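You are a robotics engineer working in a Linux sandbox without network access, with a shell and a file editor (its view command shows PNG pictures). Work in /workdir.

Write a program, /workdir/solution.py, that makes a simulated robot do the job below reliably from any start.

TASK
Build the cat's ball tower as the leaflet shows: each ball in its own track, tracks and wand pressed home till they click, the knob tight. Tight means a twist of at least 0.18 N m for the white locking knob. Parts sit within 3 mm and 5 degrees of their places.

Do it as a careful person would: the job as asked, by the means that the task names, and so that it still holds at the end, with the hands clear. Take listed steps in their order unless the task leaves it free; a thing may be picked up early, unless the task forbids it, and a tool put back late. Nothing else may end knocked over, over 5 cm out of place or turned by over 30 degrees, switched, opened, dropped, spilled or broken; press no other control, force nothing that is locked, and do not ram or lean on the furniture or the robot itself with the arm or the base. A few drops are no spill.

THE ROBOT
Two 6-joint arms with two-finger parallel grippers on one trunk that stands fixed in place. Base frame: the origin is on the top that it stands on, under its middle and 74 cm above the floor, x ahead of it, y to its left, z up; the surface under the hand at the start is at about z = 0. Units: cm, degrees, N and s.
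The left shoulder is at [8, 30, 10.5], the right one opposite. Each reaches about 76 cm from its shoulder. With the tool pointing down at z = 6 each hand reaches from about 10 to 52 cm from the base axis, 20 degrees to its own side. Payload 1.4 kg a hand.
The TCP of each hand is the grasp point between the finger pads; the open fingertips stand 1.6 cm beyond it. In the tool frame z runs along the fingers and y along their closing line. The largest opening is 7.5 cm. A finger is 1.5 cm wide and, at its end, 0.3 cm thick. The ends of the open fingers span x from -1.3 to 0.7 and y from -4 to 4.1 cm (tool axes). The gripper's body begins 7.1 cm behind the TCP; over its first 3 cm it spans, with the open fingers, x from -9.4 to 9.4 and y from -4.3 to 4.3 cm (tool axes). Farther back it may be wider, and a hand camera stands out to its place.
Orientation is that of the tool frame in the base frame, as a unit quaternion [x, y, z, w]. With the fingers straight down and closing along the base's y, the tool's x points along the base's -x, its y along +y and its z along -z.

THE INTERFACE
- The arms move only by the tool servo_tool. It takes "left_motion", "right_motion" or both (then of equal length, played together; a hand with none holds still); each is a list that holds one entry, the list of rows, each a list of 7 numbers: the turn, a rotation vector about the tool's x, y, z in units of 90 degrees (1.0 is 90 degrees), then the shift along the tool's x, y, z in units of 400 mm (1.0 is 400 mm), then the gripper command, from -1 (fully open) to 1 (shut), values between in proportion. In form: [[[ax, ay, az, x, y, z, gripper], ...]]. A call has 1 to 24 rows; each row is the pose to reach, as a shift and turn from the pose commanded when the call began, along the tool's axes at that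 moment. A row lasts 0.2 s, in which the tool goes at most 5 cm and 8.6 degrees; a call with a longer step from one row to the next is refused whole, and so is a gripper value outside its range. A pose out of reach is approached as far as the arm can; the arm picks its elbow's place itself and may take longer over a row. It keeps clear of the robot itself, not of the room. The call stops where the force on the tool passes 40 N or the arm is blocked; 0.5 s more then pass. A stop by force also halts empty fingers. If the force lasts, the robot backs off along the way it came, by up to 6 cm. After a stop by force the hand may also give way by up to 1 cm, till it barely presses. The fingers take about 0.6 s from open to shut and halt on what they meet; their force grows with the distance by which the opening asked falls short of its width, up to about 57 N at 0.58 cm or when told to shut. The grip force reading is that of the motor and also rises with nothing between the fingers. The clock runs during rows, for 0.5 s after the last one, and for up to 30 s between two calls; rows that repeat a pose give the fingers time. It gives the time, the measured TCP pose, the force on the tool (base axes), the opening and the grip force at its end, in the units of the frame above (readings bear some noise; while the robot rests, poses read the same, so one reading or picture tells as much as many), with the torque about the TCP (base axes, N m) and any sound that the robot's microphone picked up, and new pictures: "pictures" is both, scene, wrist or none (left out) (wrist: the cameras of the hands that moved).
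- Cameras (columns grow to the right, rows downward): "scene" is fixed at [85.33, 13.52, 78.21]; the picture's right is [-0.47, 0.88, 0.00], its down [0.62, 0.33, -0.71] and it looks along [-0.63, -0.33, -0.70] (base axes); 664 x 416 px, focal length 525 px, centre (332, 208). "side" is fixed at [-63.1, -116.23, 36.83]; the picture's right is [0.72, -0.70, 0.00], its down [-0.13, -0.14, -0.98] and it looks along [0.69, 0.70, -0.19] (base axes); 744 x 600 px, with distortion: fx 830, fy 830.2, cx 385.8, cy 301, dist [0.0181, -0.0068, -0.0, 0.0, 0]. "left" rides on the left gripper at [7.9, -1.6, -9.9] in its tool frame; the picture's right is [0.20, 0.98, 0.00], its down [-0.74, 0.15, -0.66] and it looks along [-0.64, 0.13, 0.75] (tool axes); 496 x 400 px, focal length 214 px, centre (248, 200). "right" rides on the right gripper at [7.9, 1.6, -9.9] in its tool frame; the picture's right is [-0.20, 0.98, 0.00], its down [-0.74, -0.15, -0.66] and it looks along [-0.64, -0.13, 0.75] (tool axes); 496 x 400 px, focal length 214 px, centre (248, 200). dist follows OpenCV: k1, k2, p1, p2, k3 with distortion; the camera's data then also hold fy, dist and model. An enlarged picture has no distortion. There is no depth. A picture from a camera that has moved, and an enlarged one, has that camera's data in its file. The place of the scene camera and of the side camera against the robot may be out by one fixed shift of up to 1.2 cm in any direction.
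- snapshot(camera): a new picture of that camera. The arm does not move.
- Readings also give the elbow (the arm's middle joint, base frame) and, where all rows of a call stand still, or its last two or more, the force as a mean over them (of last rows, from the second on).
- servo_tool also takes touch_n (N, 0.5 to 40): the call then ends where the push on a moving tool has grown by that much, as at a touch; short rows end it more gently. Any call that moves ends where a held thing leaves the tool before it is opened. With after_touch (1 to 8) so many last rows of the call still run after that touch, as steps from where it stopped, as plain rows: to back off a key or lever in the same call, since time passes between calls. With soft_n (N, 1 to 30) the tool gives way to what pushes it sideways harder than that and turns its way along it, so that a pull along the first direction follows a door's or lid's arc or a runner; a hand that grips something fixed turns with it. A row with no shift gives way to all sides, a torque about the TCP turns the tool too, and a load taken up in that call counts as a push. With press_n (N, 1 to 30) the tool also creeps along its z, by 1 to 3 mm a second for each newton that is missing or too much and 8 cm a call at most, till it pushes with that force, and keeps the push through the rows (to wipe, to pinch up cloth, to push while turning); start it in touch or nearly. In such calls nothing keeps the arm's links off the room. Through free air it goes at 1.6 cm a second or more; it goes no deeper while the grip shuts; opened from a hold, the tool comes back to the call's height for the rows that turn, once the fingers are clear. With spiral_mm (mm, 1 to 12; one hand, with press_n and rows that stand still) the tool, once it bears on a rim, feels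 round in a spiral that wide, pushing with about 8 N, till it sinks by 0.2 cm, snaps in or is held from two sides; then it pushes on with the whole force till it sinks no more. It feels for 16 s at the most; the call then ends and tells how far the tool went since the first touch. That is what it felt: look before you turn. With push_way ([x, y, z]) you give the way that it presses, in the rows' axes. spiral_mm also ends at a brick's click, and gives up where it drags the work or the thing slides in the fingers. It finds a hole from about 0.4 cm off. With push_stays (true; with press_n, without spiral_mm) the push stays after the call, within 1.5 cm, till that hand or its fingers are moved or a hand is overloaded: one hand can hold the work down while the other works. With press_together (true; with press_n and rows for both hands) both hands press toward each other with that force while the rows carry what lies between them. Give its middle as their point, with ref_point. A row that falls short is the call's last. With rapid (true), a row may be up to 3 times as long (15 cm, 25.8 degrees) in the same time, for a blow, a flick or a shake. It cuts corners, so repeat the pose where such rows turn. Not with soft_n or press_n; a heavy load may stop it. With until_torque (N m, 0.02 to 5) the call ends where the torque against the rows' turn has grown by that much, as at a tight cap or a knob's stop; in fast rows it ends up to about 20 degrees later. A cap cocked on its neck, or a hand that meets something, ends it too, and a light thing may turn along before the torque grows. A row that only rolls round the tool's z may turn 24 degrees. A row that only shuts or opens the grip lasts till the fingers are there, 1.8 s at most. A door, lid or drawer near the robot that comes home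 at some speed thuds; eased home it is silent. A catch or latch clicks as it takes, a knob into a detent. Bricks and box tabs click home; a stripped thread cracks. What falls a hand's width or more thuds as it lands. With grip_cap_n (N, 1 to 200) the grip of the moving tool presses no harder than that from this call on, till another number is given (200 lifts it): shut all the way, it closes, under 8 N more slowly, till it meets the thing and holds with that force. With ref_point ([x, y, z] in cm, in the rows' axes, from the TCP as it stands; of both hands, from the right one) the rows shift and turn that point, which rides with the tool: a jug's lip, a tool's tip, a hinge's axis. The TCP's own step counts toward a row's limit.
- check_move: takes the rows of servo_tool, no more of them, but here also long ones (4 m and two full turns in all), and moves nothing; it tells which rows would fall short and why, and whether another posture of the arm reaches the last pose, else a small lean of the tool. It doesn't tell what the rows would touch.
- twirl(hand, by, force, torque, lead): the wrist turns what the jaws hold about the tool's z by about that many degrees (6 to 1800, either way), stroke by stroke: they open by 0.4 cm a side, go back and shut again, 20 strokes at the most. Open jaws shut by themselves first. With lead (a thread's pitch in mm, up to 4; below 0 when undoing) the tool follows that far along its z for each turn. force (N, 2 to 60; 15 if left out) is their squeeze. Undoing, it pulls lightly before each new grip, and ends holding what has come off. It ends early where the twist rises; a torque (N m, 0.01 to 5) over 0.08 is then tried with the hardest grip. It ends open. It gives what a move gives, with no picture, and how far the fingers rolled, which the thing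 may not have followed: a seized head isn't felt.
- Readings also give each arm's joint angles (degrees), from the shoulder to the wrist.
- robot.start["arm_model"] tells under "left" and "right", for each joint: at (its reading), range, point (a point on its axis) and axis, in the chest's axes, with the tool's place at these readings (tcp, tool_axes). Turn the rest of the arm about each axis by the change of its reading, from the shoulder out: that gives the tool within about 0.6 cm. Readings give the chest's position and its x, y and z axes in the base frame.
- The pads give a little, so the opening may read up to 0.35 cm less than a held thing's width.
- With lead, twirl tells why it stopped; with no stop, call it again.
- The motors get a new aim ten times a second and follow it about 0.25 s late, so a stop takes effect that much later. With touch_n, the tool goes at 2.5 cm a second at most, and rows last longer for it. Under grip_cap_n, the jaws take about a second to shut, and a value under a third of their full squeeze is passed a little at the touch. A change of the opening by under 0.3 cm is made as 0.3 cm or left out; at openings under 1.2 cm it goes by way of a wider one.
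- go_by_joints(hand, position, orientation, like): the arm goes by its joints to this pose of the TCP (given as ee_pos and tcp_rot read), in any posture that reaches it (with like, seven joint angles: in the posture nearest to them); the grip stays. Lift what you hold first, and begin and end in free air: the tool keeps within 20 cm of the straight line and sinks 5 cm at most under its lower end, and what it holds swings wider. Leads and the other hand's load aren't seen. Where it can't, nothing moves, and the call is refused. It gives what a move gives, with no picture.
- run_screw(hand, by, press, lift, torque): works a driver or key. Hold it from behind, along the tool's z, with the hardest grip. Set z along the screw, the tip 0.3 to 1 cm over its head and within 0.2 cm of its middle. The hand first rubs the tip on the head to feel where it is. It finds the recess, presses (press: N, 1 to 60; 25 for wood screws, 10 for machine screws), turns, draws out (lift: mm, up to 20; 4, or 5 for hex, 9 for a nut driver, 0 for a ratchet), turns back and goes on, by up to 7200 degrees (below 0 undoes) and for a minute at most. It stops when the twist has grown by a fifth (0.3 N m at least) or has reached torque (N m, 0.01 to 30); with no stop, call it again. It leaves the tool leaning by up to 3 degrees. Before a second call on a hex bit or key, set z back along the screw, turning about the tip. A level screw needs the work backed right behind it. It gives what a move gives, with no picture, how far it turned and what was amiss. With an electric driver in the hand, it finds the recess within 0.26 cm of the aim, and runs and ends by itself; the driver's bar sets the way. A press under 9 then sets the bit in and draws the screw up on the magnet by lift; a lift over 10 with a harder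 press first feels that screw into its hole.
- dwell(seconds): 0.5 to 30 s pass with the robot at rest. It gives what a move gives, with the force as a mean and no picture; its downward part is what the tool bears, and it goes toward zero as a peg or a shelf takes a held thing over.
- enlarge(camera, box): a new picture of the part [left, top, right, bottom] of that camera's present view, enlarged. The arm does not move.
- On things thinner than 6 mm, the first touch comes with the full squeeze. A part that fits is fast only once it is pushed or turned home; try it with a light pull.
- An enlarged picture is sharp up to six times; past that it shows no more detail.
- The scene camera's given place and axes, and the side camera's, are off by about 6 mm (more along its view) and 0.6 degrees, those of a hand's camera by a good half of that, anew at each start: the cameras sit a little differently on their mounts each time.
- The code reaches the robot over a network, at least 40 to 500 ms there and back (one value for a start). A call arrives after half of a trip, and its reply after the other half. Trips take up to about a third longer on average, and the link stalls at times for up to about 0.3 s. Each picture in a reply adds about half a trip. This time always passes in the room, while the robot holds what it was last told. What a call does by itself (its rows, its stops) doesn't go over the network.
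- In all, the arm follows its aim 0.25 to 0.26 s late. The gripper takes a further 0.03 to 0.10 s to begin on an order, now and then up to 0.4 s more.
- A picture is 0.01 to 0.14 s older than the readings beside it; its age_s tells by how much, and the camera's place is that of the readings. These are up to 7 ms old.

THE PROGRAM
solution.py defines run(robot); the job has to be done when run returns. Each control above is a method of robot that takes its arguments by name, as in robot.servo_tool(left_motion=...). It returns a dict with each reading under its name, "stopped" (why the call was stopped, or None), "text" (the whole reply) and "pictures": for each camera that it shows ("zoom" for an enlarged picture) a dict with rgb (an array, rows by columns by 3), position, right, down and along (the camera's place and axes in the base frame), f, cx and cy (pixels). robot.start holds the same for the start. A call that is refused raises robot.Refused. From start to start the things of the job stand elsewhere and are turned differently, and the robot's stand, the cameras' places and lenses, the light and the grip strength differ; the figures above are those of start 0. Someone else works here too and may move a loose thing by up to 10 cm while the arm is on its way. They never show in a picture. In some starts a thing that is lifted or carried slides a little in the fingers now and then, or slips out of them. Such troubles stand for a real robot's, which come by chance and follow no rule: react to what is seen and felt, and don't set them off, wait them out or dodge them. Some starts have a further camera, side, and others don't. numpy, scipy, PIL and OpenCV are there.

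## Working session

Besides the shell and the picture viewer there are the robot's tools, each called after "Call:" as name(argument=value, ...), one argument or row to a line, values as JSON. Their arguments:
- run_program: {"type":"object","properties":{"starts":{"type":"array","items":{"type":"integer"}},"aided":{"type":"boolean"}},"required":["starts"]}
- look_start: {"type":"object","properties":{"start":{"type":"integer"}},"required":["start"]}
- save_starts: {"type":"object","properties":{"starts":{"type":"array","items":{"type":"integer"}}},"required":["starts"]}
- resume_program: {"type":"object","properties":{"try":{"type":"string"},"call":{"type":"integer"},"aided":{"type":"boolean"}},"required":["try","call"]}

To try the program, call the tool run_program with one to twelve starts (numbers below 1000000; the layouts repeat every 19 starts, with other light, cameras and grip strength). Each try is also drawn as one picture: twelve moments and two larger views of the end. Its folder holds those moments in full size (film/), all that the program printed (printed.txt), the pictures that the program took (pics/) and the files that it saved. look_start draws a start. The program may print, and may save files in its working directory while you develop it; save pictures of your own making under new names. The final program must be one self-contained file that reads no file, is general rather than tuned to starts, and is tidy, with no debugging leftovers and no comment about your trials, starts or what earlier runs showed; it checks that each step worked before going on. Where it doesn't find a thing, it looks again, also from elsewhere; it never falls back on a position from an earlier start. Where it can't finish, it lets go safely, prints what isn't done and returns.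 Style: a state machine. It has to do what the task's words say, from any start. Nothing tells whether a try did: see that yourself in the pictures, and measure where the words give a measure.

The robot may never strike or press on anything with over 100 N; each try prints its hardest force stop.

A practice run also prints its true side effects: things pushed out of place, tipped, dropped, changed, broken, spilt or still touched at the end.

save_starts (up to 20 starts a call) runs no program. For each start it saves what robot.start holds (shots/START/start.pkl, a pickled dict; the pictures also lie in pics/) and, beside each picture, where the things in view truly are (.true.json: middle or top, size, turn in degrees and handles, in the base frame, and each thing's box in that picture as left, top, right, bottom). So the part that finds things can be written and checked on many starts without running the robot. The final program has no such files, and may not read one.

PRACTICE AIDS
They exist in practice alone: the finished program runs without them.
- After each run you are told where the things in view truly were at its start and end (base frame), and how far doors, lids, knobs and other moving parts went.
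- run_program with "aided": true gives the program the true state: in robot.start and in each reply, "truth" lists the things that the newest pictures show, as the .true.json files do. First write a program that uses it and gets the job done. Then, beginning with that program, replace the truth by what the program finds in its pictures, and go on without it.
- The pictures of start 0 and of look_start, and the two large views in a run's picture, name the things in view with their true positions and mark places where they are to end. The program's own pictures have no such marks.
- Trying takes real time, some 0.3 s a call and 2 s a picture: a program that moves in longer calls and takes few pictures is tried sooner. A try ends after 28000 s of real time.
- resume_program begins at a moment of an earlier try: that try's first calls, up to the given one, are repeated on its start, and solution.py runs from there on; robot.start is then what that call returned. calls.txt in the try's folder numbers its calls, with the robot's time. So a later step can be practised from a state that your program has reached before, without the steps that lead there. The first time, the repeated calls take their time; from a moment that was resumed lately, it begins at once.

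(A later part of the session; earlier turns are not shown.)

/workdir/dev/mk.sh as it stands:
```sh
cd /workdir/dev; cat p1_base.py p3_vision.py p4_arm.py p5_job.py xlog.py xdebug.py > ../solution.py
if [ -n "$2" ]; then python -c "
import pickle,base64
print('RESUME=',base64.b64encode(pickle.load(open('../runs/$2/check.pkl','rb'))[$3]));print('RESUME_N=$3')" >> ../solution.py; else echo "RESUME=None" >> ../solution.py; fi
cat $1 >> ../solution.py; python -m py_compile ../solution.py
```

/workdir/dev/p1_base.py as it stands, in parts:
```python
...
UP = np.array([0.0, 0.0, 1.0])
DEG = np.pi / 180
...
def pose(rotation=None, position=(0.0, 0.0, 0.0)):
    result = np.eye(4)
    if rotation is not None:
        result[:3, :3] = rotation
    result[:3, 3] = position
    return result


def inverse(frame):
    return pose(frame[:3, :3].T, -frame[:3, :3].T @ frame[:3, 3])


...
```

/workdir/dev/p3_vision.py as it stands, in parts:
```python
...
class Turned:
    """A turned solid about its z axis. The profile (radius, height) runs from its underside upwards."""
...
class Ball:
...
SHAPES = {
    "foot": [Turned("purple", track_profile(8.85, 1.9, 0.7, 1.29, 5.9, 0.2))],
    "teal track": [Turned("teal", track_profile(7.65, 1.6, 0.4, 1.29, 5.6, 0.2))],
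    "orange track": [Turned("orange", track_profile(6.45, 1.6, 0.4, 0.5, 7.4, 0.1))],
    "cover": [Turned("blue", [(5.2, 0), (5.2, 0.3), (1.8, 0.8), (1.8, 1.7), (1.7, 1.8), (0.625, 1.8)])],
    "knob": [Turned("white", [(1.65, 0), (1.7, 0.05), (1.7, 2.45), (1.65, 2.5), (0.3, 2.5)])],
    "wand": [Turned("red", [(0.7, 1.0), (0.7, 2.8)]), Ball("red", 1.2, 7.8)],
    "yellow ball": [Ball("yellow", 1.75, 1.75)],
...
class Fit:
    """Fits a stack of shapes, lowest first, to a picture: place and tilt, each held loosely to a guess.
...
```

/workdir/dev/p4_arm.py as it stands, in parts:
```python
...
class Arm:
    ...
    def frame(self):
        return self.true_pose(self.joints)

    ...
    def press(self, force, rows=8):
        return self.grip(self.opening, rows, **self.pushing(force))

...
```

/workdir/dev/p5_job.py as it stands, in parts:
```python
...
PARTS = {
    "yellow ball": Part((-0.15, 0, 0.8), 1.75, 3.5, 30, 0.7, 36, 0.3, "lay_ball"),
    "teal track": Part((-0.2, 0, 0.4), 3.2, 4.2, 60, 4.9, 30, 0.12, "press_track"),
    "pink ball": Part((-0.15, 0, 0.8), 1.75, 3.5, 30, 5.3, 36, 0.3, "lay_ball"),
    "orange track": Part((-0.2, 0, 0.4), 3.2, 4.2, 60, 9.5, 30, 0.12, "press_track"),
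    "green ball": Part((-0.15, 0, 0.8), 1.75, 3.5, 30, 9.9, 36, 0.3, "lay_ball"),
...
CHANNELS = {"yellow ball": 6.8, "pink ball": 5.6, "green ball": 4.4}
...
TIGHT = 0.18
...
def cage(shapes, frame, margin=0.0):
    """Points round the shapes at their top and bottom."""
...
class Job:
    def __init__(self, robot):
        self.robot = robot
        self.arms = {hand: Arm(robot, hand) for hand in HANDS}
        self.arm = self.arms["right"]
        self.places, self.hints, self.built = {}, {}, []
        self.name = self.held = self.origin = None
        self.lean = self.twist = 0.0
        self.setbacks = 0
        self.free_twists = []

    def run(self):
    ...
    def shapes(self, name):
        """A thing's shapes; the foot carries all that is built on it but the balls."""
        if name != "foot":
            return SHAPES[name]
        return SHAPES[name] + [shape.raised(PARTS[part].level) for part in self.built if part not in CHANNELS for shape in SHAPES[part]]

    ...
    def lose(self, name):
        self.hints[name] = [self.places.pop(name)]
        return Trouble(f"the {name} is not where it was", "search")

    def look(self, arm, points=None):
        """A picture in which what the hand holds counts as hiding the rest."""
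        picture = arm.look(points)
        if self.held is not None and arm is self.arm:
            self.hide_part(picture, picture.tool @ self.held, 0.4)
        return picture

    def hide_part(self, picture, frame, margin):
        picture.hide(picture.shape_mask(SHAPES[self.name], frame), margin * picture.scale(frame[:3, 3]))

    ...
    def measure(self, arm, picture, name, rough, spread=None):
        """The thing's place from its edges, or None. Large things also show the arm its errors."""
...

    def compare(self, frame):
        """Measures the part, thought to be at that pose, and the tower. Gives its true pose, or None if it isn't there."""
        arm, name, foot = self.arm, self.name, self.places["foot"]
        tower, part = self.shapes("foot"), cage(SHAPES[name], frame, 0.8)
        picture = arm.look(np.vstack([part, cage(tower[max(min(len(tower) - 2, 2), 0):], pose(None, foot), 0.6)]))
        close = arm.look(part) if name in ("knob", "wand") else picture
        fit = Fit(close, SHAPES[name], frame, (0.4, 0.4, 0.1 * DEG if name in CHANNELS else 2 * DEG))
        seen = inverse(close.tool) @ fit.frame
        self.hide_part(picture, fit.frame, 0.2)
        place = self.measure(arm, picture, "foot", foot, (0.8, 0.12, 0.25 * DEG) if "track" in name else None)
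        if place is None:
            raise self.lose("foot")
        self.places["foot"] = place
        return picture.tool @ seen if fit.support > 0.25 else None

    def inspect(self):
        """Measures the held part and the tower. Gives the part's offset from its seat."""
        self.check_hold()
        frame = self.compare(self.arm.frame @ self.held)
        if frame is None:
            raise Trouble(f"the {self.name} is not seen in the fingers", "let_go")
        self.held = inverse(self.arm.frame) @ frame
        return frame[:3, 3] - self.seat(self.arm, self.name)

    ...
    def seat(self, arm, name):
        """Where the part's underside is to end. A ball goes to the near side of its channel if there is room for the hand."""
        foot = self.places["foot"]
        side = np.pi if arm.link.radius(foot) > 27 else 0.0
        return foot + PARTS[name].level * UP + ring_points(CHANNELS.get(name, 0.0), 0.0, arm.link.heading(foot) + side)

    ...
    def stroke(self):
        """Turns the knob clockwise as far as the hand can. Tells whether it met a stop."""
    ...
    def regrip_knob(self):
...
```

```bash
cd /workdir/dev; sed -n 421,900p p5_job.py; cat xcommon.py xlog.py xdebug.py
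```

```text
    def retry(self, reason):
        """Lifts the part off the tower again."""
        self.arm.settle(self.over_seat(self.entry_height(self.name) + 0.8), 0.4, 0.3)
        return Trouble(reason, "align")

    def click(self, forces):
        """Presses harder and harder till it clicks, then takes the push off."""
        for force in forces:
            if not self.arm.heard:
                self.arm.press(force)
        self.arm.press(1, 12)
        return any("snap" in sound or "click" in sound for sound in self.arm.heard)

    def lay_ball(self):
        self.lower(0.4, 0.5)
        return "release"

    def press_track(self):
        if self.lower(0.05, 0.3) > 0.75:
            raise self.retry(f"the {self.name} rests on the peg")
        if not self.click((12, 18, 24, 30)):
            raise self.retry(f"the {self.name} did not click")
        return "release"

    def lay_cover(self):
        if self.lower(0.05, 0.3) > 1.2:
            raise self.retry("the cover rests on the stud")
        self.arm.press(2)
        return "release"

    def peck(self, lift, sunk):
        """Sets the part down lightly until it drops into its seat's mouth, below the height 'sunk'."""
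        entry = self.entry_height(self.name)
        for _ in range(8):
            self.lower(lift, 0.15)
            if self.inspect()[2] < sunk:
                return
            self.arm.settle(self.over_seat(entry + 0.3), 0.3, 0.1)
            for _ in range(3):
                if np.hypot(*self.inspect()[:2]) < PARTS[self.name].aim:
                    break
                self.arm.settle(self.over_seat(entry + 0.25), 0.3, 0.1)
        raise self.retry(f"the {self.name} does not find its seat")

    def start_knob(self):
        arm = self.arm
        self.peck(0.55, 0.87)
        self.stroke()
        offset = self.inspect()
        if offset[2] > 0.82 or np.hypot(*offset[:2]) > 0.25:
            raise self.retry("the knob has not taken the thread")
        self.built_turns = 0
        return "regrip_knob"

    def stroke(self):
        """Turns the knob clockwise as far as the hand can. Tells whether it met a stop."""
        arm = self.arm
        frames = arm.orbit(carry(arm.frame, self.held[:3, 3]), self.sweep(arm, self.lean)[0] - self.twist, 5.5 * DEG)
        stopped = arm.follow(frames, until_torque=0.15, **arm.pushing(2))["stopped"]
        if not stopped:
            self.free_twists.append(arm.moment[2])
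        return bool(stopped)

    def regrip_knob(self):
        arm = self.arm
        frame = arm.frame @ self.held
        arm.grip(PARTS["knob"].width + 1.5)
        self.held = None
        self.lean = next((lean for lean in np.radians(range(16, 41, 2)) if np.ptp(self.sweep(arm, lean)) > 95 * DEG), self.lean)
        self.twist = self.sweep(arm, self.lean)[1]
        place = np.r_[self.places["foot"][:2], frame[2, 3]]
        arm.go(self.hold_pose(arm, "knob", place, self.lean, self.twist), 3.0)
        frame = self.compare(pose(None, place))
        if frame is None or np.linalg.norm(frame[:2, 3] - self.places["foot"][:2]) > 0.4:
            raise Trouble("the knob is not on its stud", "let_go")
        self.take(frame[:3, 3])
        return "screw_knob" if frame[2, 3] - self.seat(arm, "knob")[2] > 0.0 or True else "tighten_knob"

    def screw_knob(self):
        if len(self.free_twists) > 32:
            raise Trouble("the knob does not get tight", "give_up")
        if self.stroke():
            self.regrip_knob()
            return "tighten_knob"
        return "regrip_knob"

    def tighten_knob(self):
        """Turns on in small steps, holding the tower down, till the twist stays well over what is asked."""
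        arm, free = self.arm, np.median(self.free_twists)
        arm.press(8)
        twists = []
        for _ in range(int(np.ptp(self.sweep(arm, self.lean)) / (3 * DEG))):
            arm.follow(arm.orbit(carry(arm.frame, self.held[:3, 3]), -3 * DEG, 3 * DEG))
            twists.append(arm.moment[2] - free)
            if len(twists) > 1 and min(twists[-2:]) > 2 * TIGHT:
                print(f"The knob is tight, with about {twists[-1]:.2f} N m.")
                arm.follow(arm.orbit(carry(arm.frame, self.held[:3, 3]), 2 * DEG, 3 * DEG))
                arm.press(1, 12)
                return "release"
        arm.press(1, 12)
        return "regrip_knob"

    def plug_wand(self):
        self.peck(0.45, 0.8)
        if not self.click((8, 14, 20, 26)):
            raise self.retry("the wand did not click")
        return "release"

    def release(self):
        arm = self.arm
        self.origin = carry(arm.frame, self.held[:3, 3])
        arm.grip(PARTS[self.name].width + (0.8 if self.name in CHANNELS else 1.5))
        self.held = None
        arm.rise(self.approach_height(self.name) + 1)
        return "verify"

    def verify(self):
        arm, name = self.arm, self.name
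        seat = self.seat(arm, name)
        if name in CHANNELS:
            foot = self.places["foot"]
            picture = self.look(arm, cage(self.shapes("foot")[-1:], pose(None, foot), 1.0))
            score, place = search(picture, SHAPES[name][0], seat[2], [(middle - 9, middle + 9) for middle in foot[:2]])[0]
            right = score > 0.35 and abs(np.linalg.norm(place[:2] - foot[:2]) - CHANNELS[name]) < 1.2
        else:
            frame = self.compare(pose(None, seat))
            right = (frame is not None and np.linalg.norm(frame[:3, 3] - self.seat(arm, name)) < 0.4
                     and angle_between(frame[:3, 2], UP) < 4 * DEG)
        if not right:
            self.hints[name] = [self.origin]
            raise Trouble(f"the {name} is not in its place", "search")
        self.built.append(name)
        return "choose"

    # -- states: ending

    def let_go(self):
        """Sets down what the hand still holds, and goes clear."""
        arm, name = self.arm, self.name
        if self.held is not None:
            self.hints[name] = [carry(arm.frame, self.held[:3, 3])]
            if self.holding():
                self.travel(arm, arm.leaned(self.upright_at(self.origin + 3 * UP)))
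                arm.go(self.upright_at(self.origin - 0.5 * UP), 0.3, touch_n=6)
                self.hints[name] = [self.origin]
            arm.grip(min(PARTS[name].width + 1.5, WIDE_OPEN))
            self.held = None
        arm.rise(4.0)
        return "choose"

    def finish(self):
        for arm in self.arms.values():
            self.park(arm)
        print("The ball tower is built.")
        return "done"

    def give_up(self):
        print("Not done:", ", ".join(name for name in PARTS if name not in self.built))
        self.let_go()
        for arm in self.arms.values():
            self.park(arm)
        return "done"


def run(robot):
    Job(robot).run()

def T(n):
    l=[t for k,t in R.truth.items() if n in k and ('tray' not in k)]
    return l[0] if l else dict(centre=[0,0,0],tilt=0,yaw=0)
def tr(*ns): return [(n,T(n)['centre'],T(n).get('tilt'),T(n).get('yaw')) for n in ns]
def show(tag,r,*ns):
    a=J.arm; P=a.frame@J.held if J.held is not None else a.frame
    say(R.n,tag,P[:3,3]-(J.seat(a,J.name) if 'foot' in J.places and J.name else 0),np.degrees(P[:2,2]),'F',a.force,'M',a.moment,'gap',a.gap,extra(r),tr(*ns))
_send=Arm.send
def send(s,*a,**k):
    r=_send(s,*a,**k)
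    if extra(r).strip() or 'press_n' in k or R.tag in('tighten_knob','plug_wand'): show('   call '+str({x:y for x,y in k.items() if x!='push_way'}),r,*([J.name.split()[0]] if J.name else []),'foot')
    return r
Arm.send=send
_insp=Job.inspect
def insp(s):
    o=_insp(s); say('   offset',o,tr(s.name.split()[0],'foot')); return o
Job.inspect=insp
_print=print
def print(*a): _print(R.n,*a); say('!!',R.n,*a)
def loop(s,until=None):
    while s!='done' and s!=until:
        say(R.n,'STATE',s,J.name,J.arm.hand,'%.0f %.0f'%(J.lean/DEG,J.twist/DEG),'t',R.state['clock']); R.tag=s; checkpoint(J,R,s)
        s=J.step(s)
def run(robot):
    global R,J
    R=Spy(robot); SPY[0]=R
    try:
        J,s=restore(R) if RESUME else (Job(R),'survey')
        main(s)
    finally: dump(R)
def main(s): loop(s)

import pickle
np.set_printoptions(precision=2,suppress=True,linewidth=200)
class Spy:
    def __init__(s,robot):
        s.r=robot; s.first=s.start=robot.start; s.Refused=robot.Refused; s.log=[]; s.n=0; s.tag=''; s.state=dict(robot.start); s.truth={}
        s.take(robot.start)
    def take(s,r):
        for t in r.get('truth',[]): s.truth[t['name']]=t
    def __getattr__(s,name):
        def call(**k):
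            r=getattr(s.r,name)(**k); s.n+=1; s.take(r)
            s.state.update(r)
            s.log.append(dict(n=s.n,name=name,tag=s.tag,args=k,rep={a:b for a,b in r.items() if a!='pictures'},state={a:b for a,b in s.state.items() if a not in('pictures','text','truth','arm_model')}))
            return r
        return call
    def save(s): pickle.dump(s.log,open('log.pkl','wb'))
def extra(r):
    return ' | '.join(l for l in r['text'].split('\n') if not l.startswith(('left_','right_','clock','chest','right joints','left joints')))

_Fit=Fit; SPY=[None]; FITS=[]
class Fit(_Fit):
    def __init__(s,picture,shapes,guess,spread,riders=()):
        _Fit.__init__(s,picture,shapes,guess,spread,riders)
        R=SPY[0]; p=picture
        im=np.clip(p.rgb*(1-.3*p.hidden[...,None])+p.hidden[...,None]*[30,0,0],0,255).astype(np.uint8)
        for q in p.project(carry(s.frame,s.points)):
            x,y=(q+.5).astype(int)
            if 0<=x<im.shape[1] and 0<=y<im.shape[0]: im[y,x]=(255,255,0)
        t=f'{R.n} {shapes[0].colour}{len(shapes)} sup {s.support:.2f} col {s.colour:.2f} seen {s.seen:.2f} sd {s.doubt:.2f} {s.tilt_doubt/DEG:.2f}'
        cv2.putText(im,t,(3,14),0,.45,(255,255,0)); cv2.imwrite(f'fit{len(FITS):03d}.jpg',im[:,:,::-1])
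        FITS.append(dict(n=R.n,text=t,frame=s.frame,guess=guess,spread=spread,change=s.change,data=p.data,camera=p.camera,tool=getattr(p,'tool',None),hidden=np.packbits(p.hidden>0),shapes=[(x.colour,x.bottom) for x in shapes],riders=[(x.colour,x.bottom) for x in riders]))
        say(f'  fit{len(FITS)-1}',t,s.place,'axis',np.degrees(s.axis[:2]),'chg',s.change[:3])
_pi=Picture.__init__
def _pinit(s,d): _pi(s,d); s.data={k:v for k,v in d.items()}
Picture.__init__=_pinit
LINES=[]
def say(*a): LINES.append(' '.join(str(x) for x in a))
def dump(R):
    R.save(); open('say.txt','w').write('\n'.join(LINES)+'\n')
    for f in FITS:
        if 'rgb' in f['data']: f['data']={k:v for k,v in f['data'].items() if k!='rgb'}
    pickle.dump(FITS,open('fits.pkl','wb'))

CHECK={}
def checkpoint(J,R,state):
    def flat(o,skip): return {k:v for k,v in vars(o).items() if k not in skip}
    CHECK[R.n]=pickle.dumps(dict(state=state,job=flat(J,('robot','arms','arm')),hand=J.arm.hand,truth=R.truth,arms={h:flat(a,('robot','link','lens')) for h,a in J.arms.items()},
        start={**{k:v for k,v in R.first.items() if k!='pictures'},'pictures':{h:{**R.first['pictures'][h],'rgb':None} for h in HANDS}}))
    pickle.dump(CHECK,open('check.pkl','wb'))
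def restore(R):
    import base64
    c=pickle.loads(base64.b64decode(RESUME)); now=R.start
    for h in HANDS: c['start']['pictures'][h]['rgb']=np.zeros((400,496,3),np.uint8)
    R.start=R.first=c['start']; J=Job(R); vars(J).update(c['job']); J.arm=J.arms[c['hand']]; R.truth=c['truth']; R.n=RESUME_N
    for h in HANDS: vars(J.arms[h]).update(c['arms'][h])
    return J,c['state']
```

```bash
cd /workdir/dev; python - <<'E'
import re
s=open('p3_vision.py').read()
s=s.replace('''"wand": [Turned("red", [(0.7, 1.0), (0.7, 2.8)]), Ball("red", 1.2, 7.8)],''','''"wand": [Turned("red", [(0.23, 0), (0.28, 0.05), (0.28, 1.0), (0.7, 1.0), (0.7, 2.45), (0.6, 2.55)]), Ball("red", 1.2, 7.8)],''')
open('p3_vision.py','w').write(s)
s=open('p5_job.py').read()
old=s[s.index('    def compare(self, frame):'):s.index('    def inspect(self):')]
new='''    def compare(self, frame):
        """Measures the part, thought to be at that pose, and the tower. Gives its true pose, or None if it isn't there.

        With the wand the camera sees little of the tower but the knob, which then stands for it.
        """
        arm, name = self.arm, self.name
        mark, level = ("knob", PARTS["knob"].level * UP) if name == "wand" else ("foot", 0 * UP)
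        guess, tower, part = self.places["foot"] + level, self.shapes(mark), cage(SHAPES[name], frame, 0.8)
        picture = arm.look(np.vstack([part, cage(tower[max(min(len(tower) - 2, 2), 0):], pose(None, guess), 0.6)]))
        close = arm.look(part) if name == "knob" else picture
        fit = Fit(close, SHAPES[name], frame, (0.4, 0.4, 0.1 * DEG if name in CHANNELS else 2 * DEG))
        seen = inverse(close.tool) @ fit.frame
        self.hide_part(picture, fit.frame, 0.2)
        place = self.measure(arm, picture, mark, guess, (0.8, 0.12, 0.25 * DEG) if "track" in name else None)
        if place is None:
            raise self.lose("foot")
        self.places["foot"] = place - level
        return picture.tool @ seen if fit.support > 0.25 else None

'''
s=s.replace(old,new)
s=s.replace("        self.built_turns = 0\n","")
s=s.replace('''        return "screw_knob" if frame[2, 3] - self.seat(arm, "knob")[2] > 0.0 or True else "tighten_knob"
''','''        return "tighten_knob" if self.knob_stopped else "screw_knob"
''')
s=s.replace('''        if self.stroke():
            self.regrip_knob()
            return "tighten_knob"
        return "regrip_knob"
''','''        self.knob_stopped = self.stroke()
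        return "regrip_knob"
''')
s=s.replace("        self.free_twists = []\n","        self.free_twists, self.knob_stopped = [], False\n")
s=s.replace("min(twists[-2:]) > 2 * TIGHT","min(twists[-2:]) > 1.7 * TIGHT")
s=s.replace('''                return "release"
        arm.press(1, 12)
        return "regrip_knob"
''','''                return "release"
            if len(twists) > 9 and max(twists[-3:]) < TIGHT / 2:
                break
        arm.press(1, 12)
        self.knob_stopped = twists[-1] > TIGHT / 2
        return "regrip_knob"
''')
open('p5_job.py','w').write(s)
E
grep -n "STATE" ../runs/016_start9/say.txt | tail -20; sh mk.sh xcommon.py 016_start9 416
```

```text
206:653 STATE carry_over wand left 44 0 t 1185.7
210:658 STATE search wand left 44 0 t 1201.8
212:701 STATE carry_over wand left 44 0 t 1269.3
216:706 STATE search wand left 44 0 t 1285.3
218:747 STATE carry_over wand left 44 0 t 1349.6
222:752 STATE search wand left 44 0 t 1363.4
224:795 STATE carry_over wand left 44 0 t 1431.5
228:800 STATE search wand left 44 0 t 1447.4
230:843 STATE carry_over wand left 44 0 t 1515.5
234:848 STATE search wand left 44 0 t 1531.6
236:891 STATE carry_over wand left 44 0 t 1599.3
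240:896 STATE search wand left 44 0 t 1615.1
242:937 STATE carry_over wand left 44 0 t 1680.2
246:942 STATE search wand left 44 0 t 1694.0
248:985 STATE carry_over wand left 44 0 t 1762.0
252:990 STATE search wand left 44 0 t 1778.0
254:1033 STATE carry_over wand left 44 0 t 1846.0
258:1038 STATE search wand left 44 0 t 1862.0
260:1081 STATE carry_over wand left 44 0 t 1930.6
264:1086 STATE give_up wand left 44 0 t 1946.6
```

Call:
resume_program(
  try="016_start9",
  call=416,
  aided=true,
)

```text
start 9: the program ran to its end; ended at 1948 s after 677 calls; force stops 0; side effects: none; picture: runs/017_start9/film.png
truly, at the start (base frame, cm): purple track foot middle [24.4, 17.8, 3.0], turned 33.0 degrees; yellow track ball middle [18.7, -15.8, 2.2], turned -82.0 degrees; pink track ball middle [19.8, -23.8, 2.2], turned -82.0 degrees; green track ball middle [17.6, -7.9, 2.2], turned -82.0 degrees; blue track cover middle [38.8, 52.0, 1.3], turned -92.0 degrees; teal track middle [25.7, 43.1, 3.2], turned -92.0 degrees; orange track middle [31.3, -9.0, 4.1], turned -82.0 degrees; white locking knob middle [28.7, -22.5, 1.7], turned -82.0 degrees; red teaser wand middle [38.2, -21.7, 5.2], turned -82.0 degrees; ball tower leaflet middle [57.2, 15.7, 13.3], turned -91.0 degrees; white track tray middle [30.8, 46.3, 0.6], turned -92.0 degrees; grey ball tray middle [28.1, -14.5, 0.9], turned -82.0 degrees; purple t-shirt middle [59.2, 63.8, 4.4], its own corners (two of the hem, then the upper outer ends) [[49.8, 63.0, 0.3], [60.2, 65.6, 0.2], [51.1, 50.9, 1.2], [52.3, 69.7, 0.1]], the middle of its top edge [70.2, 60.6, 0.5], 12% lying open; test frame middle [25.0, 37.8, -26.7], turned -90.0 degrees; red memory module middle [19.5, 19.7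, -26.4], turned -90.0 degrees; red memory module middle [19.5, 15.7, -26.4], turned -90.0 degrees
truly, at the end (base frame, cm): purple track foot middle [24.4, 18.0, 3.0], turned 21.0 degrees; yellow track ball middle [29.2, 13.1, 2.5], turned -54.0 degrees; pink track ball middle [29.2, 15.2, 7.1], turned 89.0 degrees; green track ball middle [27.8, 15.4, 11.7], turned -83.0 degrees; blue track cover middle [24.4, 18.1, 15.0], turned -177.0 degrees; teal track middle [24.4, 18.0, 7.7], turned -173.0 degrees; orange track middle [24.4, 18.0, 13.2], turned -72.0 degrees; white locking knob middle [24.4, 18.0, 17.2], turned -23.0 degrees; red teaser wand middle [39.8, -17.5, 1.4], turned -154.0 degrees; white track tray middle [30.8, 46.3, 0.6], turned -92.0 degrees
499 plug_wand: the wand did not click
518 plug_wand: the wand did not click
526 align: the foot is not where it was
573 carry_over: the foot is not where it was
620 carry_over: the foot is not where it was
667 carry_over: the foot is not where it was
714 carry_over: the foot is not where it was
761 carry_over: the foot is not where it was
808 carry_over: the foot is not where it was
855 carry_over: the foot is not where it was
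902 carry_over: the foot is not where it was
947 carry_over: the foot is not where it was
994 carry_over: the foot is not where it was
1039 carry_over: the foot is not where it was
1084 carry_over: the foot is not where it was
1084 Not done: wand
```

```bash
cd /workdir/runs/017_start9; head -120 say.txt | cut -c1-260
```

```text
416 STATE carry_over wand left 44 0 t 776.9
  fit0 419 red2 sup 0.81 col 0.88 seen 0.76 sd 0.02 0.48 [23.81 17.65 20.79] axis [0.14 1.62] chg [-0.   -0.12 -0.02]
  fit1 419 white1 sup 0.74 col 0.59 seen 0.95 sd 0.04 0.25 [23.93 17.53 15.97] axis [-0.    0.09] chg [ 0.08 -0.16  0.06]
   offset [-0.12  0.12  3.32] [('wand', [23.9, 18.3, 25.4], 1, -58.0), ('foot', [24.2, 18.0, 3.0], 0, 22.0)]
419 STATE align wand left 44 0 t 784.6
  fit2 423 red2 sup 0.77 col 0.88 seen 0.76 sd 0.02 0.47 [24.03 17.55 19.6 ] axis [-0.26  0.05] chg [ 0.02 -0.04  0.01]
  fit3 423 white1 sup 0.75 col 0.57 seen 0.95 sd 0.03 0.25 [23.97 17.47 16.01] axis [-0.02  0.1 ] chg [ 0.04 -0.06  0.03]
   offset [0.07 0.08 2.09] [('wand', [24.1, 18.1, 24.1], 1, -58.0), ('foot', [24.2, 18.0, 3.0], 0, 22.0)]
  fit4 425 red2 sup 0.78 col 0.87 seen 0.76 sd 0.02 0.44 [23.94 17.46 19.03] axis [0.09 0.13] chg [-0.03 -0.02 -0.02]
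  fit5 425 white1 sup 0.73 col 0.53 seen 0.89 sd 0.03 0.24 [23.89 17.39 15.95] axis [-0.02  0.08] chg [-0.08 -0.08 -0.05]
   offset [0.05 0.07 1.57] [('wand', [24.1, 18.1, 23.6], 1, -58.0), ('foot', [24.2, 18.0, 3.0], 0, 22.0)]
  fit6 427 red2 sup 0.75 col 0.87 seen 0.76 sd 0.02 0.44 [23.88 17.54 18.87] axis [-1.16  0.23] chg [-0.03  0.1   0.1 ]
  fit7 427 white1 sup 0.74 col 0.56 seen 0.79 sd 0.04 0.25 [23.95 17.49 15.97] axis [-0.04  0.06] chg [0.06 0.09 0.02]
   offset [-0.07  0.05  1.39] [('wand', [24.0, 18.0, 23.4], 1, -58.0), ('foot', [24.2, 18.0, 3.0], 0, 22.0)]
  fit8 431 red2 sup 0.71 col 0.88 seen 0.76 sd 0.02 0.51 [24.07 17.34 18.52] axis [ 1.54 -0.48] chg [ 0.11 -0.08 -0.15]
  fit9 431 white1 sup 0.76 col 0.55 seen 0.79 sd 0.03 0.25 [23.93 17.56 15.93] axis [-0.03  0.08] chg [-0.02  0.07 -0.04]
   offset [ 0.15 -0.23  1.09] [('wand', [24.2, 17.8, 23.2], 2, -58.0), ('foot', [24.2, 18.0, 3.0], 0, 22.0)]
  fit10 435 red2 sup 0.75 col 0.87 seen 0.76 sd 0.02 0.45 [23.64 17.79 19.03] axis [-0.54  0.3 ] chg [-0.03  0.02  0.02]
  fit11 435 white1 sup 0.72 col 0.52 seen 0.75 sd 0.04 0.25 [24.   17.49 15.96] axis [-0.07  0.11] chg [ 0.07 -0.07  0.02]
   offset [-0.35  0.3   1.57] [('wand', [23.7, 18.3, 23.6], 1, -58.0), ('foot', [24.2, 18.0, 3.0], 0, 22.0)]
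  fit12 439 red2 sup 0.72 col 0.88 seen 0.77 sd 0.03 0.51 [24.18 17.39 18.63] axis [ 0.53 -0.61] chg [ 0.   -0.04 -0.02]
  fit13 439 white1 sup 0.73 col 0.51 seen 0.85 sd 0.03 0.25 [23.95 17.47 15.93] axis [-0.03  0.09] chg [-0.05 -0.02 -0.03]
   offset [ 0.23 -0.08  1.21] [('wand', [24.3, 17.9, 23.2], 1, -58.0), ('foot', [24.2, 18.0, 3.0], 0, 22.0)]
439 STATE plug_wand wand left 44 0 t 808.3
440    call {} [-0.24  0.03  0.89] [-0.32  0.43] F [1.7 1.9 4.8] M [0.17 0.12 0.  ] gap 2.23  [('wand', [23.8, 18.2, 22.9], 1, -58.0), ('foot', [24.2, 18.0, 3.0], 0, 22.0)]
  fit14 441 red2 sup 0.74 col 0.88 seen 0.76 sd 0.03 0.48 [23.7  17.56 18.32] axis [ 0.45 -0.12] chg [-0.01  0.06  0.01]
  fit15 441 white1 sup 0.73 col 0.49 seen 0.72 sd 0.04 0.25 [23.94 17.43 15.94] axis [-0.03  0.1 ] chg [-0.01 -0.04  0.01]
   offset [-0.24  0.13  0.89] [('wand', [23.8, 18.2, 22.9], 1, -58.0), ('foot', [24.2, 18.0, 3.0], 0, 22.0)]
442    call {} [ 0.18 -0.1   0.82] [ 0.65 -0.47] F [-0.9  2.  -4.4] M [ 0.04  0.05 -0.09] gap 2.23  [('wand', [24.1, 17.9, 22.9], 1, -58.0), ('foot', [24.2, 18.0, 3.0], 0, 22.0)]
443    call {} [0.05 0.03 1.71] [-1.03  0.88] F [-0.2 -0.9 -5.1] M [-0.01 -0.14  0.09] gap 2.23  [('wand', [23.9, 18.1, 23.7], 2, -58.0), ('foot', [24.2, 18.0, 3.0], 0, 22.0)]
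444    call {} [ 0.19 -0.24  0.97] [ 0.76 -0.38] F [-0.6  1.4 -4.9] M [-0.05 -0.11  0.13] gap 2.23  [('wand', [24.2, 17.8, 23.0], 1, -58.0), ('foot', [24.2, 18.0, 3.0], 0, 22.0)]
  fit16 445 red2 sup 0.75 col 0.89 seen 0.76 sd 0.02 0.43 [24.02 17.24 18.43] axis [ 1.83 -0.97] chg [-0.11  0.05  0.02]
  fit17 445 white1 sup 0.72 col 0.52 seen 0.74 sd 0.03 0.25 [23.9  17.42 15.94] axis [-0.06  0.1 ] chg [-0.04 -0.01  0.  ]
   offset [ 0.13 -0.18  0.99] [('wand', [24.2, 17.8, 23.0], 1, -58.0), ('foot', [24.2, 18.0, 3.0], 0, 22.0)]
446    call {} [-0.43  0.24  1.42] [-0.04  0.13] F [2.9 1.5 3.9] M [0.   0.09 0.01] gap 2.23  [('wand', [23.5, 18.3, 23.4], 2, -58.0), ('foot', [24.2, 18.0, 3.0], 0, 22.0)]
447    call {} [-0.01 -0.1   0.95] [ 0.65 -0.46] F [0.2 0.5 3.2] M [0.02 0.18 0.05] gap 2.23  [('wand', [23.9, 17.9, 23.0], 1, -59.0), ('foot', [24.2, 18.0, 3.0], 0, 22.0)]
448    call {} [-0.11  0.17  1.49] [-0.71  0.45] F [-0.1 -2.2  4.6] M [-0.04  0.11  0.02] gap 2.23  [('wand', [23.6, 18.1, 23.5], 3, -59.0), ('foot', [24.2, 18.0, 3.0], 0, 22.0)]
  fit18 449 red2 sup 0.81 col 0.88 seen 0.76 sd 0.02 0.45 [23.83 17.54 18.96] axis [-2.48  1.41] chg [ 0.05 -0.05  0.03]
  fit19 449 white1 sup 0.73 col 0.53 seen 0.88 sd 0.04 0.25 [24.03 17.59 15.96] axis [-0.04  0.07] chg [0.14 0.16 0.02]
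   offset [-0.2  -0.04  1.5 ] [('wand', [23.6, 18.1, 23.5], 3, -59.0), ('foot', [24.2, 18.0, 3.0], 0, 22.0)]
450    call {} [ 0.4  -0.31  0.98] [ 0.22 -0.46] F [-1.8 -0.6 -5.3] M [-0.09 -0.09  0.12] gap 2.23  [('wand', [24.5, 17.7, 23.0], 1, -58.0), ('foot', [24.2, 18.0, 3.0], 0, 22.0)]
451    call {} [-0.17  0.15  1.51] [-0.69  0.31] F [-2.3 -2.5 -3.9] M [-0.08 -0.12  0.1 ] gap 2.23  [('wand', [23.9, 18.3, 23.5], 1, -58.0), ('foot', [24.2, 18.0, 3.0], 0, 22.0)]
452    call {} [ 0.08 -0.05  0.91] [ 0.9  -0.47] F [-2.  -1.3 -5.3] M [0.05 0.04 0.11] gap 2.23  [('wand', [24.2, 18.0, 22.9], 1, -58.0), ('foot', [24.2, 18.0, 3.0], 0, 22.0)]
  fit20 453 red2 sup 0.75 col 0.88 seen 0.76 sd 0.03 0.47 [24.08 17.55 18.34] axis [ 2.22 -1.02] chg [-0.02  0.01 -0.03]
  fit21 453 white1 sup 0.74 col 0.51 seen 0.73 sd 0.04 0.25 [23.99 17.52 15.96] axis [-0.08  0.15] chg [-0.04 -0.07 -0.  ]
   offset [0.09 0.02 0.88] [('wand', [24.2, 18.0, 22.9], 1, -58.0), ('foot', [24.2, 18.0, 3.0], 0, 22.0)]
454    call {} [-0.3   0.22  1.56] [-0.45  0.6 ] F [2.8 2.3 4.5] M [-0.02  0.09 -0.01] gap 2.23  [('wand', [23.7, 18.4, 23.6], 2, -58.0), ('foot', [24.2, 18.0, 3.0], 0, 22.0)]
455    call {} [ 0.05 -0.17  0.94] [ 0.68 -0.35] F [0.7 1.5 3.8] M [ 0.06  0.13 -0.08] gap 2.23  [('wand', [24.1, 17.9, 23.0], 1, -58.0), ('foot', [24.2, 18.0, 3.0], 0, 22.0)]
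456    call {} [-0.1  -0.01  1.37] [-0.36  0.15] F [ 1.4 -0.7  4.2] M [ 0.06  0.13 -0.09] gap 2.23  [('wand', [23.9, 18.1, 23.4], 2, -58.0), ('foot', [24.2, 18.0, 3.0], 0, 22.0)]
457    call {} [ 0.11 -0.02  0.81] [-0.71  0.46] F [-0.1 -2.2  4.8] M [ 0.09  0.07 -0.07] gap 2.23  [('wand', [24.0, 18.0, 22.8], 2, -58.0), ('foot', [24.2, 18.0, 3.0], 0, 22.0)]
  fit22 458 red2 sup 0.78 col 0.88 seen 0.76 sd 0.02 0.44 [24.13 17.53 18.28] axis [-1.78  0.83] chg [0.03 0.02 0.  ]
  fit23 458 white1 sup 0.74 col 0.53 seen 0.77 sd 0.04 0.24 [24.04 17.58 15.91] axis [-0.09  0.08] chg [ 0.05  0.06 -0.05]
   offset [ 0.09 -0.06  0.87] [('wand', [24.0, 18.0, 22.8], 2, -58.0), ('foot', [24.2, 18.0, 3.0], 0, 22.0)]
459    call {} [ 0.15 -0.08  0.75] [ 0.87 -0.68] F [-2.5 -0.5 -5.2] M [-0.04 -0.08  0.05] gap 2.23  [('wand', [24.3, 17.9, 22.7], 1, -58.0), ('foot', [24.2, 18.0, 3.0], 0, 22.0)]
460    call {} [ 0.02 -0.09  1.76] [-0.83  0.59] F [ 0.8 -0.2 -3.8] M [-0.02 -0.07 -0.01] gap 2.23  [('wand', [24.1, 18.1, 23.7], 1, -58.0), ('foot', [24.2, 18.0, 3.0], 0, 22.0)]
461    call {} [ 0.19 -0.04  1.21] [ 0.34 -0.3 ] F [-0.9 -3.5  2.7] M [-0.06 -0.09  0.09] gap 2.23  [('wand', [24.3, 18.0, 23.2], 1, -58.0), ('foot', [24.2, 18.0, 3.0], 0, 22.0)]
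  fit24 462 red2 sup 0.74 col 0.88 seen 0.76 sd 0.03 0.51 [24.27 17.5  18.58] axis [ 0.66 -0.51] chg [ 0.05 -0.05 -0.04]
  fit25 462 white1 sup 0.74 col 0.52 seen 0.85 sd 0.03 0.25 [23.97 17.55 15.92] axis [-0.02  0.1 ] chg [-0.06 -0.04  0.01]
   offset [ 0.29 -0.05  1.16] [('wand', [24.3, 18.0, 23.2], 1, -58.0), ('foot', [24.2, 18.0, 3.0], 0, 22.0)]
463    call {} [-0.22  0.12  1.38] [-0.42  0.3 ] F [ 1.1 -1.2  5.8] M [0.01 0.07 0.11] gap 2.23  [('wand', [23.8, 18.4, 23.4], 1, -58.0), ('foot', [24.2, 18.0, 3.0], 0, 22.0)]
464    call {} [-0.05  0.01  0.9 ] [ 0.88 -0.55] F [-2.2  1.  -4.1] M [0.07 0.06 0.11] gap 2.23  [('wand', [24.0, 18.2, 22.9], 1, -58.0), ('foot', [24.2, 18.0, 3.0], 0, 22.0)]
465    call {} [-0.18  0.14  1.45] [-0.45  0.25] F [ 1.3  2.3 -4.1] M [ 0.05  0.06 -0.09] gap 2.23  [('wand', [23.8, 18.3, 23.4], 1, -58.0), ('foot', [24.2, 18.0, 3.0], 0, 22.0)]
  fit26 466 red2 sup 0.74 col 0.88 seen 0.76 sd 0.03 0.49 [23.74 17.73 18.91] axis [-0.92  0.69] chg [-0.06  0.04  0.04]
  fit27 466 white1 sup 0.74 col 0.51 seen 0.75 sd 0.04 0.25 [23.98 17.48 15.97] axis [-0.09  0.12] chg [ 0.   -0.07  0.05]
   offset [-0.23  0.25  1.44] [('wand', [23.8, 18.3, 23.4], 1, -58.0), ('foot', [24.2, 18.0, 3.0], 0, 22.0)]
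467    call {} [ 0.15 -0.07  0.85] [ 0.74 -0.6 ] F [ 0.2  2.3 -5. ] M [-0.03 -0.05 -0.12] gap 2.23  [('wand', [24.3, 17.9, 22.9], 1, -58.0), ('foot', [24.2, 18.0, 3.0], 0, 22.0)]
468    call {} [-0.01 -0.01  1.6 ] [-0.95  0.56] F [ 2.2  3.2 -5.7] M [-0.05 -0.1  -0.11] gap 2.23  [('wand', [24.0, 18.0, 23.6], 1, -58.0), ('foot', [24.2, 18.0, 3.0], 0, 22.0)]
469    call {} [ 0.17 -0.17  1.17] [ 0.19 -0.31] F [-0.1  2.2 -5.1] M [-0.02 -0.12 -0.1 ] gap 2.23  [('wand', [24.3, 17.8, 23.2], 1, -58.0), ('foot', [24.2, 18.0, 3.0], 0, 22.0)]
  fit28 470 red2 sup 0.75 col 0.86 seen 0.76 sd 0.02 0.44 [24.08 17.35 18.71] axis [-1.13  0.06] chg [-0.06  0.04  0.07]
  fit29 470 white1 sup 0.74 col 0.55 seen 0.85 sd 0.03 0.25 [23.93 17.48 15.94] axis [-0.07  0.04] chg [-0.04 -0.   -0.03]
   offset [ 0.15 -0.13  1.27] [('wand', [24.3, 17.8, 23.2], 1, -58.0), ('foot', [24.2, 18.0, 3.0], 0, 22.0)]
471    call {} [0.03 0.1  1.09] [ 0.11 -0.25] F [-2.4 -0.9 -7.2] M [-0.03 -0.13  0.08] gap 2.23  [('wand', [24.2, 18.0, 23.0], 2, -58.0), ('foot', [24.2, 18.0, 3.0], 0, 22.0)]
472    call {} [ 0.01 -0.06  1.26] [0.13 0.26] F [-2.7 -1.8 -4.6] M [-0.06 -0.07  0.11] gap 2.23  [('wand', [24.2, 17.9, 23.2], 1, -58.0), ('foot', [24.2, 18.0, 3.0], 0, 22.0)]
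473    call {} [-0.32  0.12  0.96] [-0.61  0.5 ] F [1.7 0.5 6.2] M [0.01 0.18 0.02] gap 2.23  [('wand', [23.8, 18.1, 22.9], 1, -58.0), ('foot', [24.2, 18.0, 3.0], 0, 22.0)]
  fit30 474 red2 sup 0.77 col 0.89 seen 0.76 sd 0.02 0.44 [23.7  17.56 18.31] axis [ 1.38 -0.27] chg [ 0.09 -0.03 -0.09]
  fit31 474 white1 sup 0.73 col 0.52 seen 0.73 sd 0.04 0.25 [23.98 17.5  15.92] axis [-0.05  0.1 ] chg [ 0.04  0.02 -0.02]
   offset [-0.27  0.06  0.89] [('wand', [23.8, 18.1, 22.9], 1, -58.0), ('foot', [24.2, 18.0, 3.0], 0, 22.0)]
475    call {} [-0.05  0.09  1.06] [ 0.5  -0.27] F [3.  1.3 4.7] M [ 0.02  0.12 -0.08] gap 2.23  [('wand', [24.0, 18.2, 23.1], 1, -58.0), ('foot', [24.2, 18.0, 3.0], 0, 22.0)]
476    call {} [-0.08  0.03  1.19] [ 0.08 -0.27] F [ 1.8  1.7 -3.3] M [ 0.08  0.11 -0.08] gap 2.23  [('wand', [23.9, 18.1, 23.2], 1, -58.0), ('foot', [24.2, 18.0, 3.0], 0, 22.0)]
477    call {} [0.03 0.08 1.24] [-0.02 -0.21] F [-0.5  0.5 -3.7] M [ 0.05  0.09 -0.14] gap 2.23  [('wand', [24.0, 18.1, 23.2], 1, -58.0), ('foot', [24.2, 18.0, 3.0], 0, 22.0)]
  fit32 478 red2 sup 0.69 col 0.88 seen 0.76 sd 0.03 0.51 [23.94 17.63 18.71] axis [ 0.39 -0.46] chg [-0.07  0.04  0.05]
  fit33 478 white1 sup 0.74 col 0.59 seen 0.75 sd 0.04 0.24 [24.06 17.57 15.99] axis [-0.09  0.12] chg [0.08 0.06 0.07]
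   offset [-0.12  0.06  1.22] [('wand', [24.0, 18.1, 23.2], 1, -58.0), ('foot', [24.2, 18.0, 3.0], 0, 22.0)]
479    call {} [ 0.08 -0.08  1.48] [-0.23  0.33] F [-0.4 -2.4  4.1] M [0.15 0.02 0.02] gap 2.23  [('wand', [24.1, 18.0, 23.5], 2, -58.0), ('foot', [24.2, 18.0, 3.0], 0, 22.0)]
480    call {} [ 0.04 -0.02  1.28] [-0.2  -0.06] F [3.2 2.3 5.2] M [ 0.03  0.11 -0.12] gap 2.23  [('wand', [24.1, 18.1, 23.3], 2, -58.0), ('foot', [24.2, 18.0, 3.0], 0, 22.0)]
  fit34 481 red2 sup 0.79 col 0.88 seen 0.76 sd 0.02 0.44 [24.15 17.53 18.74] axis [-1.35  0.45] chg [ 0.06 -0.02 -0.03]
  fit35 481 white1 sup 0.74 col 0.59 seen 0.85 sd 0.04 0.25 [23.96 17.5  15.96] axis [-0.07  0.14] chg [-0.09 -0.07 -0.03]
   offset [0.2  0.03 1.28] [('wand', [24.1, 18.1, 23.3], 2, -58.0), ('foot', [24.2, 18.0, 3.0], 0, 22.0)]
482    call {} [ 0.46 -0.24  0.97] [ 0.28 -0.08] F [-2.3 -1.7 -4.2] M [-0.06 -0.08  0.08] gap 2.23  [('wand', [24.5, 17.7, 23.0], 1, -58.0), ('foot', [24.2, 18.0, 3.0], 0, 22.0)]
483    call {} [-0.18  0.09  1.38] [-0.52  0.42] F [ 1.2  0.9 -4.5] M [-0.08 -0.1   0.08] gap 2.23  [('wand', [23.8, 18.2, 23.4], 1, -58.0), ('foot', [24.2, 18.0, 3.0], 0, 22.0)]
484    call {} [-0.04 -0.05  0.95] [ 0.78 -0.43] F [-1.2  0.3 -5.5] M [-0.06 -0.1   0.07] gap 2.23  [('wand', [24.1, 18.0, 23.0], 1, -58.0), ('foot', [24.2, 18.0, 3.0], 0, 22.0)]
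  fit36 485 red2 sup 0.76 col 0.89 seen 0.76 sd 0.02 0.43 [23.82 17.47 18.42] axis [ 2.61 -1.43] chg [-0.09  0.02  0.01]
  fit37 485 white1 sup 0.75 col 0.49 seen 0.73 sd 0.04 0.25 [23.91 17.44 15.95] axis [-0.06  0.1 ] chg [-0.04 -0.06 -0.01]
   offset [-0.09  0.02  0.97] [('wand', [24.1, 18.0, 23.0], 1, -58.0), ('foot', [24.2, 18.0, 3.0], 0, 22.0)]
486    call {} [-0.26  0.17  1.54] [-0.07  0.37] F [3.  2.4 4.8] M [0.   0.15 0.01] gap 2.23  [('wand', [23.7, 18.2, 23.5], 2, -58.0), ('foot', [24.2, 18.0, 3.0], 0, 22.0)]
487    call {} [0.   0.05 0.97] [ 0.52 -0.53] F [0.8 3.2 4.1] M [-0.01  0.18  0.  ] gap 2.23  [('wand', [24.0, 18.0, 23.0], 1, -58.0), ('foot', [24.2, 18.0, 3.0], 0, 22.0)]
488    call {} [-0.06  0.1   1.53] [-0.48  0.28] F [-0.2  2.3 -4.4] M [ 0.    0.09 -0.07] gap 2.23  [('wand', [23.8, 18.2, 23.5], 3, -58.0), ('foot', [24.2, 18.0, 3.0], 0, 22.0)]
489    call {} [ 0.13 -0.    0.48] [-0.5  -0.15] F [0.7 0.4 4.7] M [ 0.05  0.12 -0.12] gap 2.23  [('wand', [24.0, 18.0, 22.5], 3, -58.0), ('foot', [24.2, 18.0, 3.0], 0, 22.0)]
  fit38 490 red2 sup 0.62 col 0.86 seen 0.76 sd 0.02 0.47 [24.6  17.17 17.95] axis [-5.14  2.34] chg [ 0.56 -0.27  0.02]
  fit39 490 white1 sup 0.70 col 0.51 seen 0.76 sd 0.04 0.25 [24.01 17.49 15.91] axis [-0.08  0.15] chg [ 0.1   0.05 -0.04]
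   offset [ 0.6  -0.33  0.54] [('wand', [24.0, 18.0, 22.5], 3, -58.0), ('foot', [24.2, 18.0, 3.0], 0, 22.0)]
491    call {'press_n': 8} [ 1.13 -0.68 -0.03] [-7.61  4.02] F [-0.8  2.5 10.7] M [ 0.15  0.27 -0.12] gap 2.23  [('wand', [24.1, 18.0, 22.1], 2, -58.0), ('foot', [24.2, 18.0, 3.0], 0, 22.0)]
492    call {'press_n': 14} [ 2.63 -1.64  0.  ] [-11.92   7.21] F [-5.8 -1.4 13.2] M [0.17 0.23 0.1 ] gap 2.23  [('wand', [24.6, 17.7, 22.0], 6, -58.0), ('foot', [24.3, 18.0, 3.0], 0, 22.0)]
493    call {'press_n': 20} [ 4.39 -2.8   0.54] [-17.56  11.26] F [-6.2 -0.2 16.4] M [0.07 0.23 0.13] gap 2.23  [('wand', [25.5, 17.1, 22.4], 9, -57.0), ('foot', [24.4, 17.9, 3.3], 3, 22.0)]
494    call {'press_n': 26} [ 5.87 -3.71  0.67] [-23.21  15.39] F [-6.  -1.8 19.7] M [0.01 0.21 0.14] gap 2.23  [('wand', [26.1, 16.8, 22.5], 11, -57.0), ('foot', [24.5, 17.9, 3.6], 4, 21.0)]
495    call {'press_n': 1} [ 5.9  -3.76  0.86] [-21.74  14.24] F [-4.   2.8  6.8] M [-0.25 -0.26  0.04] gap 2.23  [('wand', [26.3, 16.6, 22.6], 12, -57.0), ('foot', [24.6, 17.9, 3.6], 5, 21.0)]
497    call {} [ 0.73 -0.1  -0.56] [ 2.82 -2.69] F [-5.4  2.  13.2] M [-0.24 -0.28  0.08] gap 2.23  [('wand', [24.8, 17.7, 22.0], 7, -58.0), ('foot', [24.4, 18.0, 3.0], 0, 21.0)]
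498    call {} [-0.76  0.85 -0.16] [ 5.24 -4.11] F [ 1.5 -2.1  0.4] M [-0.04 -0.34  0.03] gap 2.23  [('wand', [24.3, 18.1, 22.1], 2, -58.0), ('foot', [24.4, 18.0, 3.0], 0, 21.0)]
499    call {} [-1.39  1.16  0.26] [ 4.98 -3.69] F [ 1.5 -2.  -3.3] M [-0.05 -0.27 -0.01] gap 2.23  [('wand', [23.8, 18.4, 22.4], 9, -58.0), ('foot', [24.4, 18.0, 3.0], 0, 21.0)]
!! 499 plug_wand: the wand did not click
499 STATE align wand left 44 0 t 904.7
  fit40 503 red2 sup 0.51 col 0.77 seen 0.75 sd 0.04 0.60 [24.48 16.81 19.78] axis [-2.64  4.34] chg [ 0.51 -0.69  0.07]
  fit41 503 white1 sup 0.75 col 0.54 seen 1.00 sd 0.04 0.25 [24.19 17.66 15.97] axis [-0.02  0.08] chg [0.18 0.17 0.06]
   offset [ 0.29 -0.85  2.31] [('wand', [24.5, 17.5, 24.5], 17, -59.0), ('foot', [24.4, 18.0, 3.0], 0, 21.0)]
  fit42 507 red2 sup 0.36 col 0.75 seen 0.76 sd 0.03 0.47 [24.04 17.58 18.83] axis [0.31 0.87] chg [-0.14 -0.03  0.05]
  fit43 507 white1 sup 0.73 col 0.53 seen 0.74 sd 0.04 0.25 [24.04 17.52 15.97] axis [-0.04  0.14] chg [-0.15 -0.14  0.  ]
   offset [-0.01  0.05  1.36] [('wand', [24.6, 18.0, 23.6], 12, -58.0), ('foot', [24.4, 18.0, 3.0], 0, 21.0)]
507 STATE plug_wand wand left 44 0 t 916.0
508    call {} [-0.38  0.21  0.68] [0.34 0.32] F [2.9 1.2 6.1] M [ 0.04  0.12 -0.1 ] gap 2.23  [('wand', [24.2, 18.1, 22.9], 11, -59.0), ('foot', [24.4, 18.0, 3.0], 0, 21.0)]
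  fit44 509 red2 sup 0.35 col 0.77 seen 0.76 sd 0.05 0.53 [23.96 17.61 18.13] axis [-1.88  1.11] chg [ 0.3  -0.12 -0.02]
```

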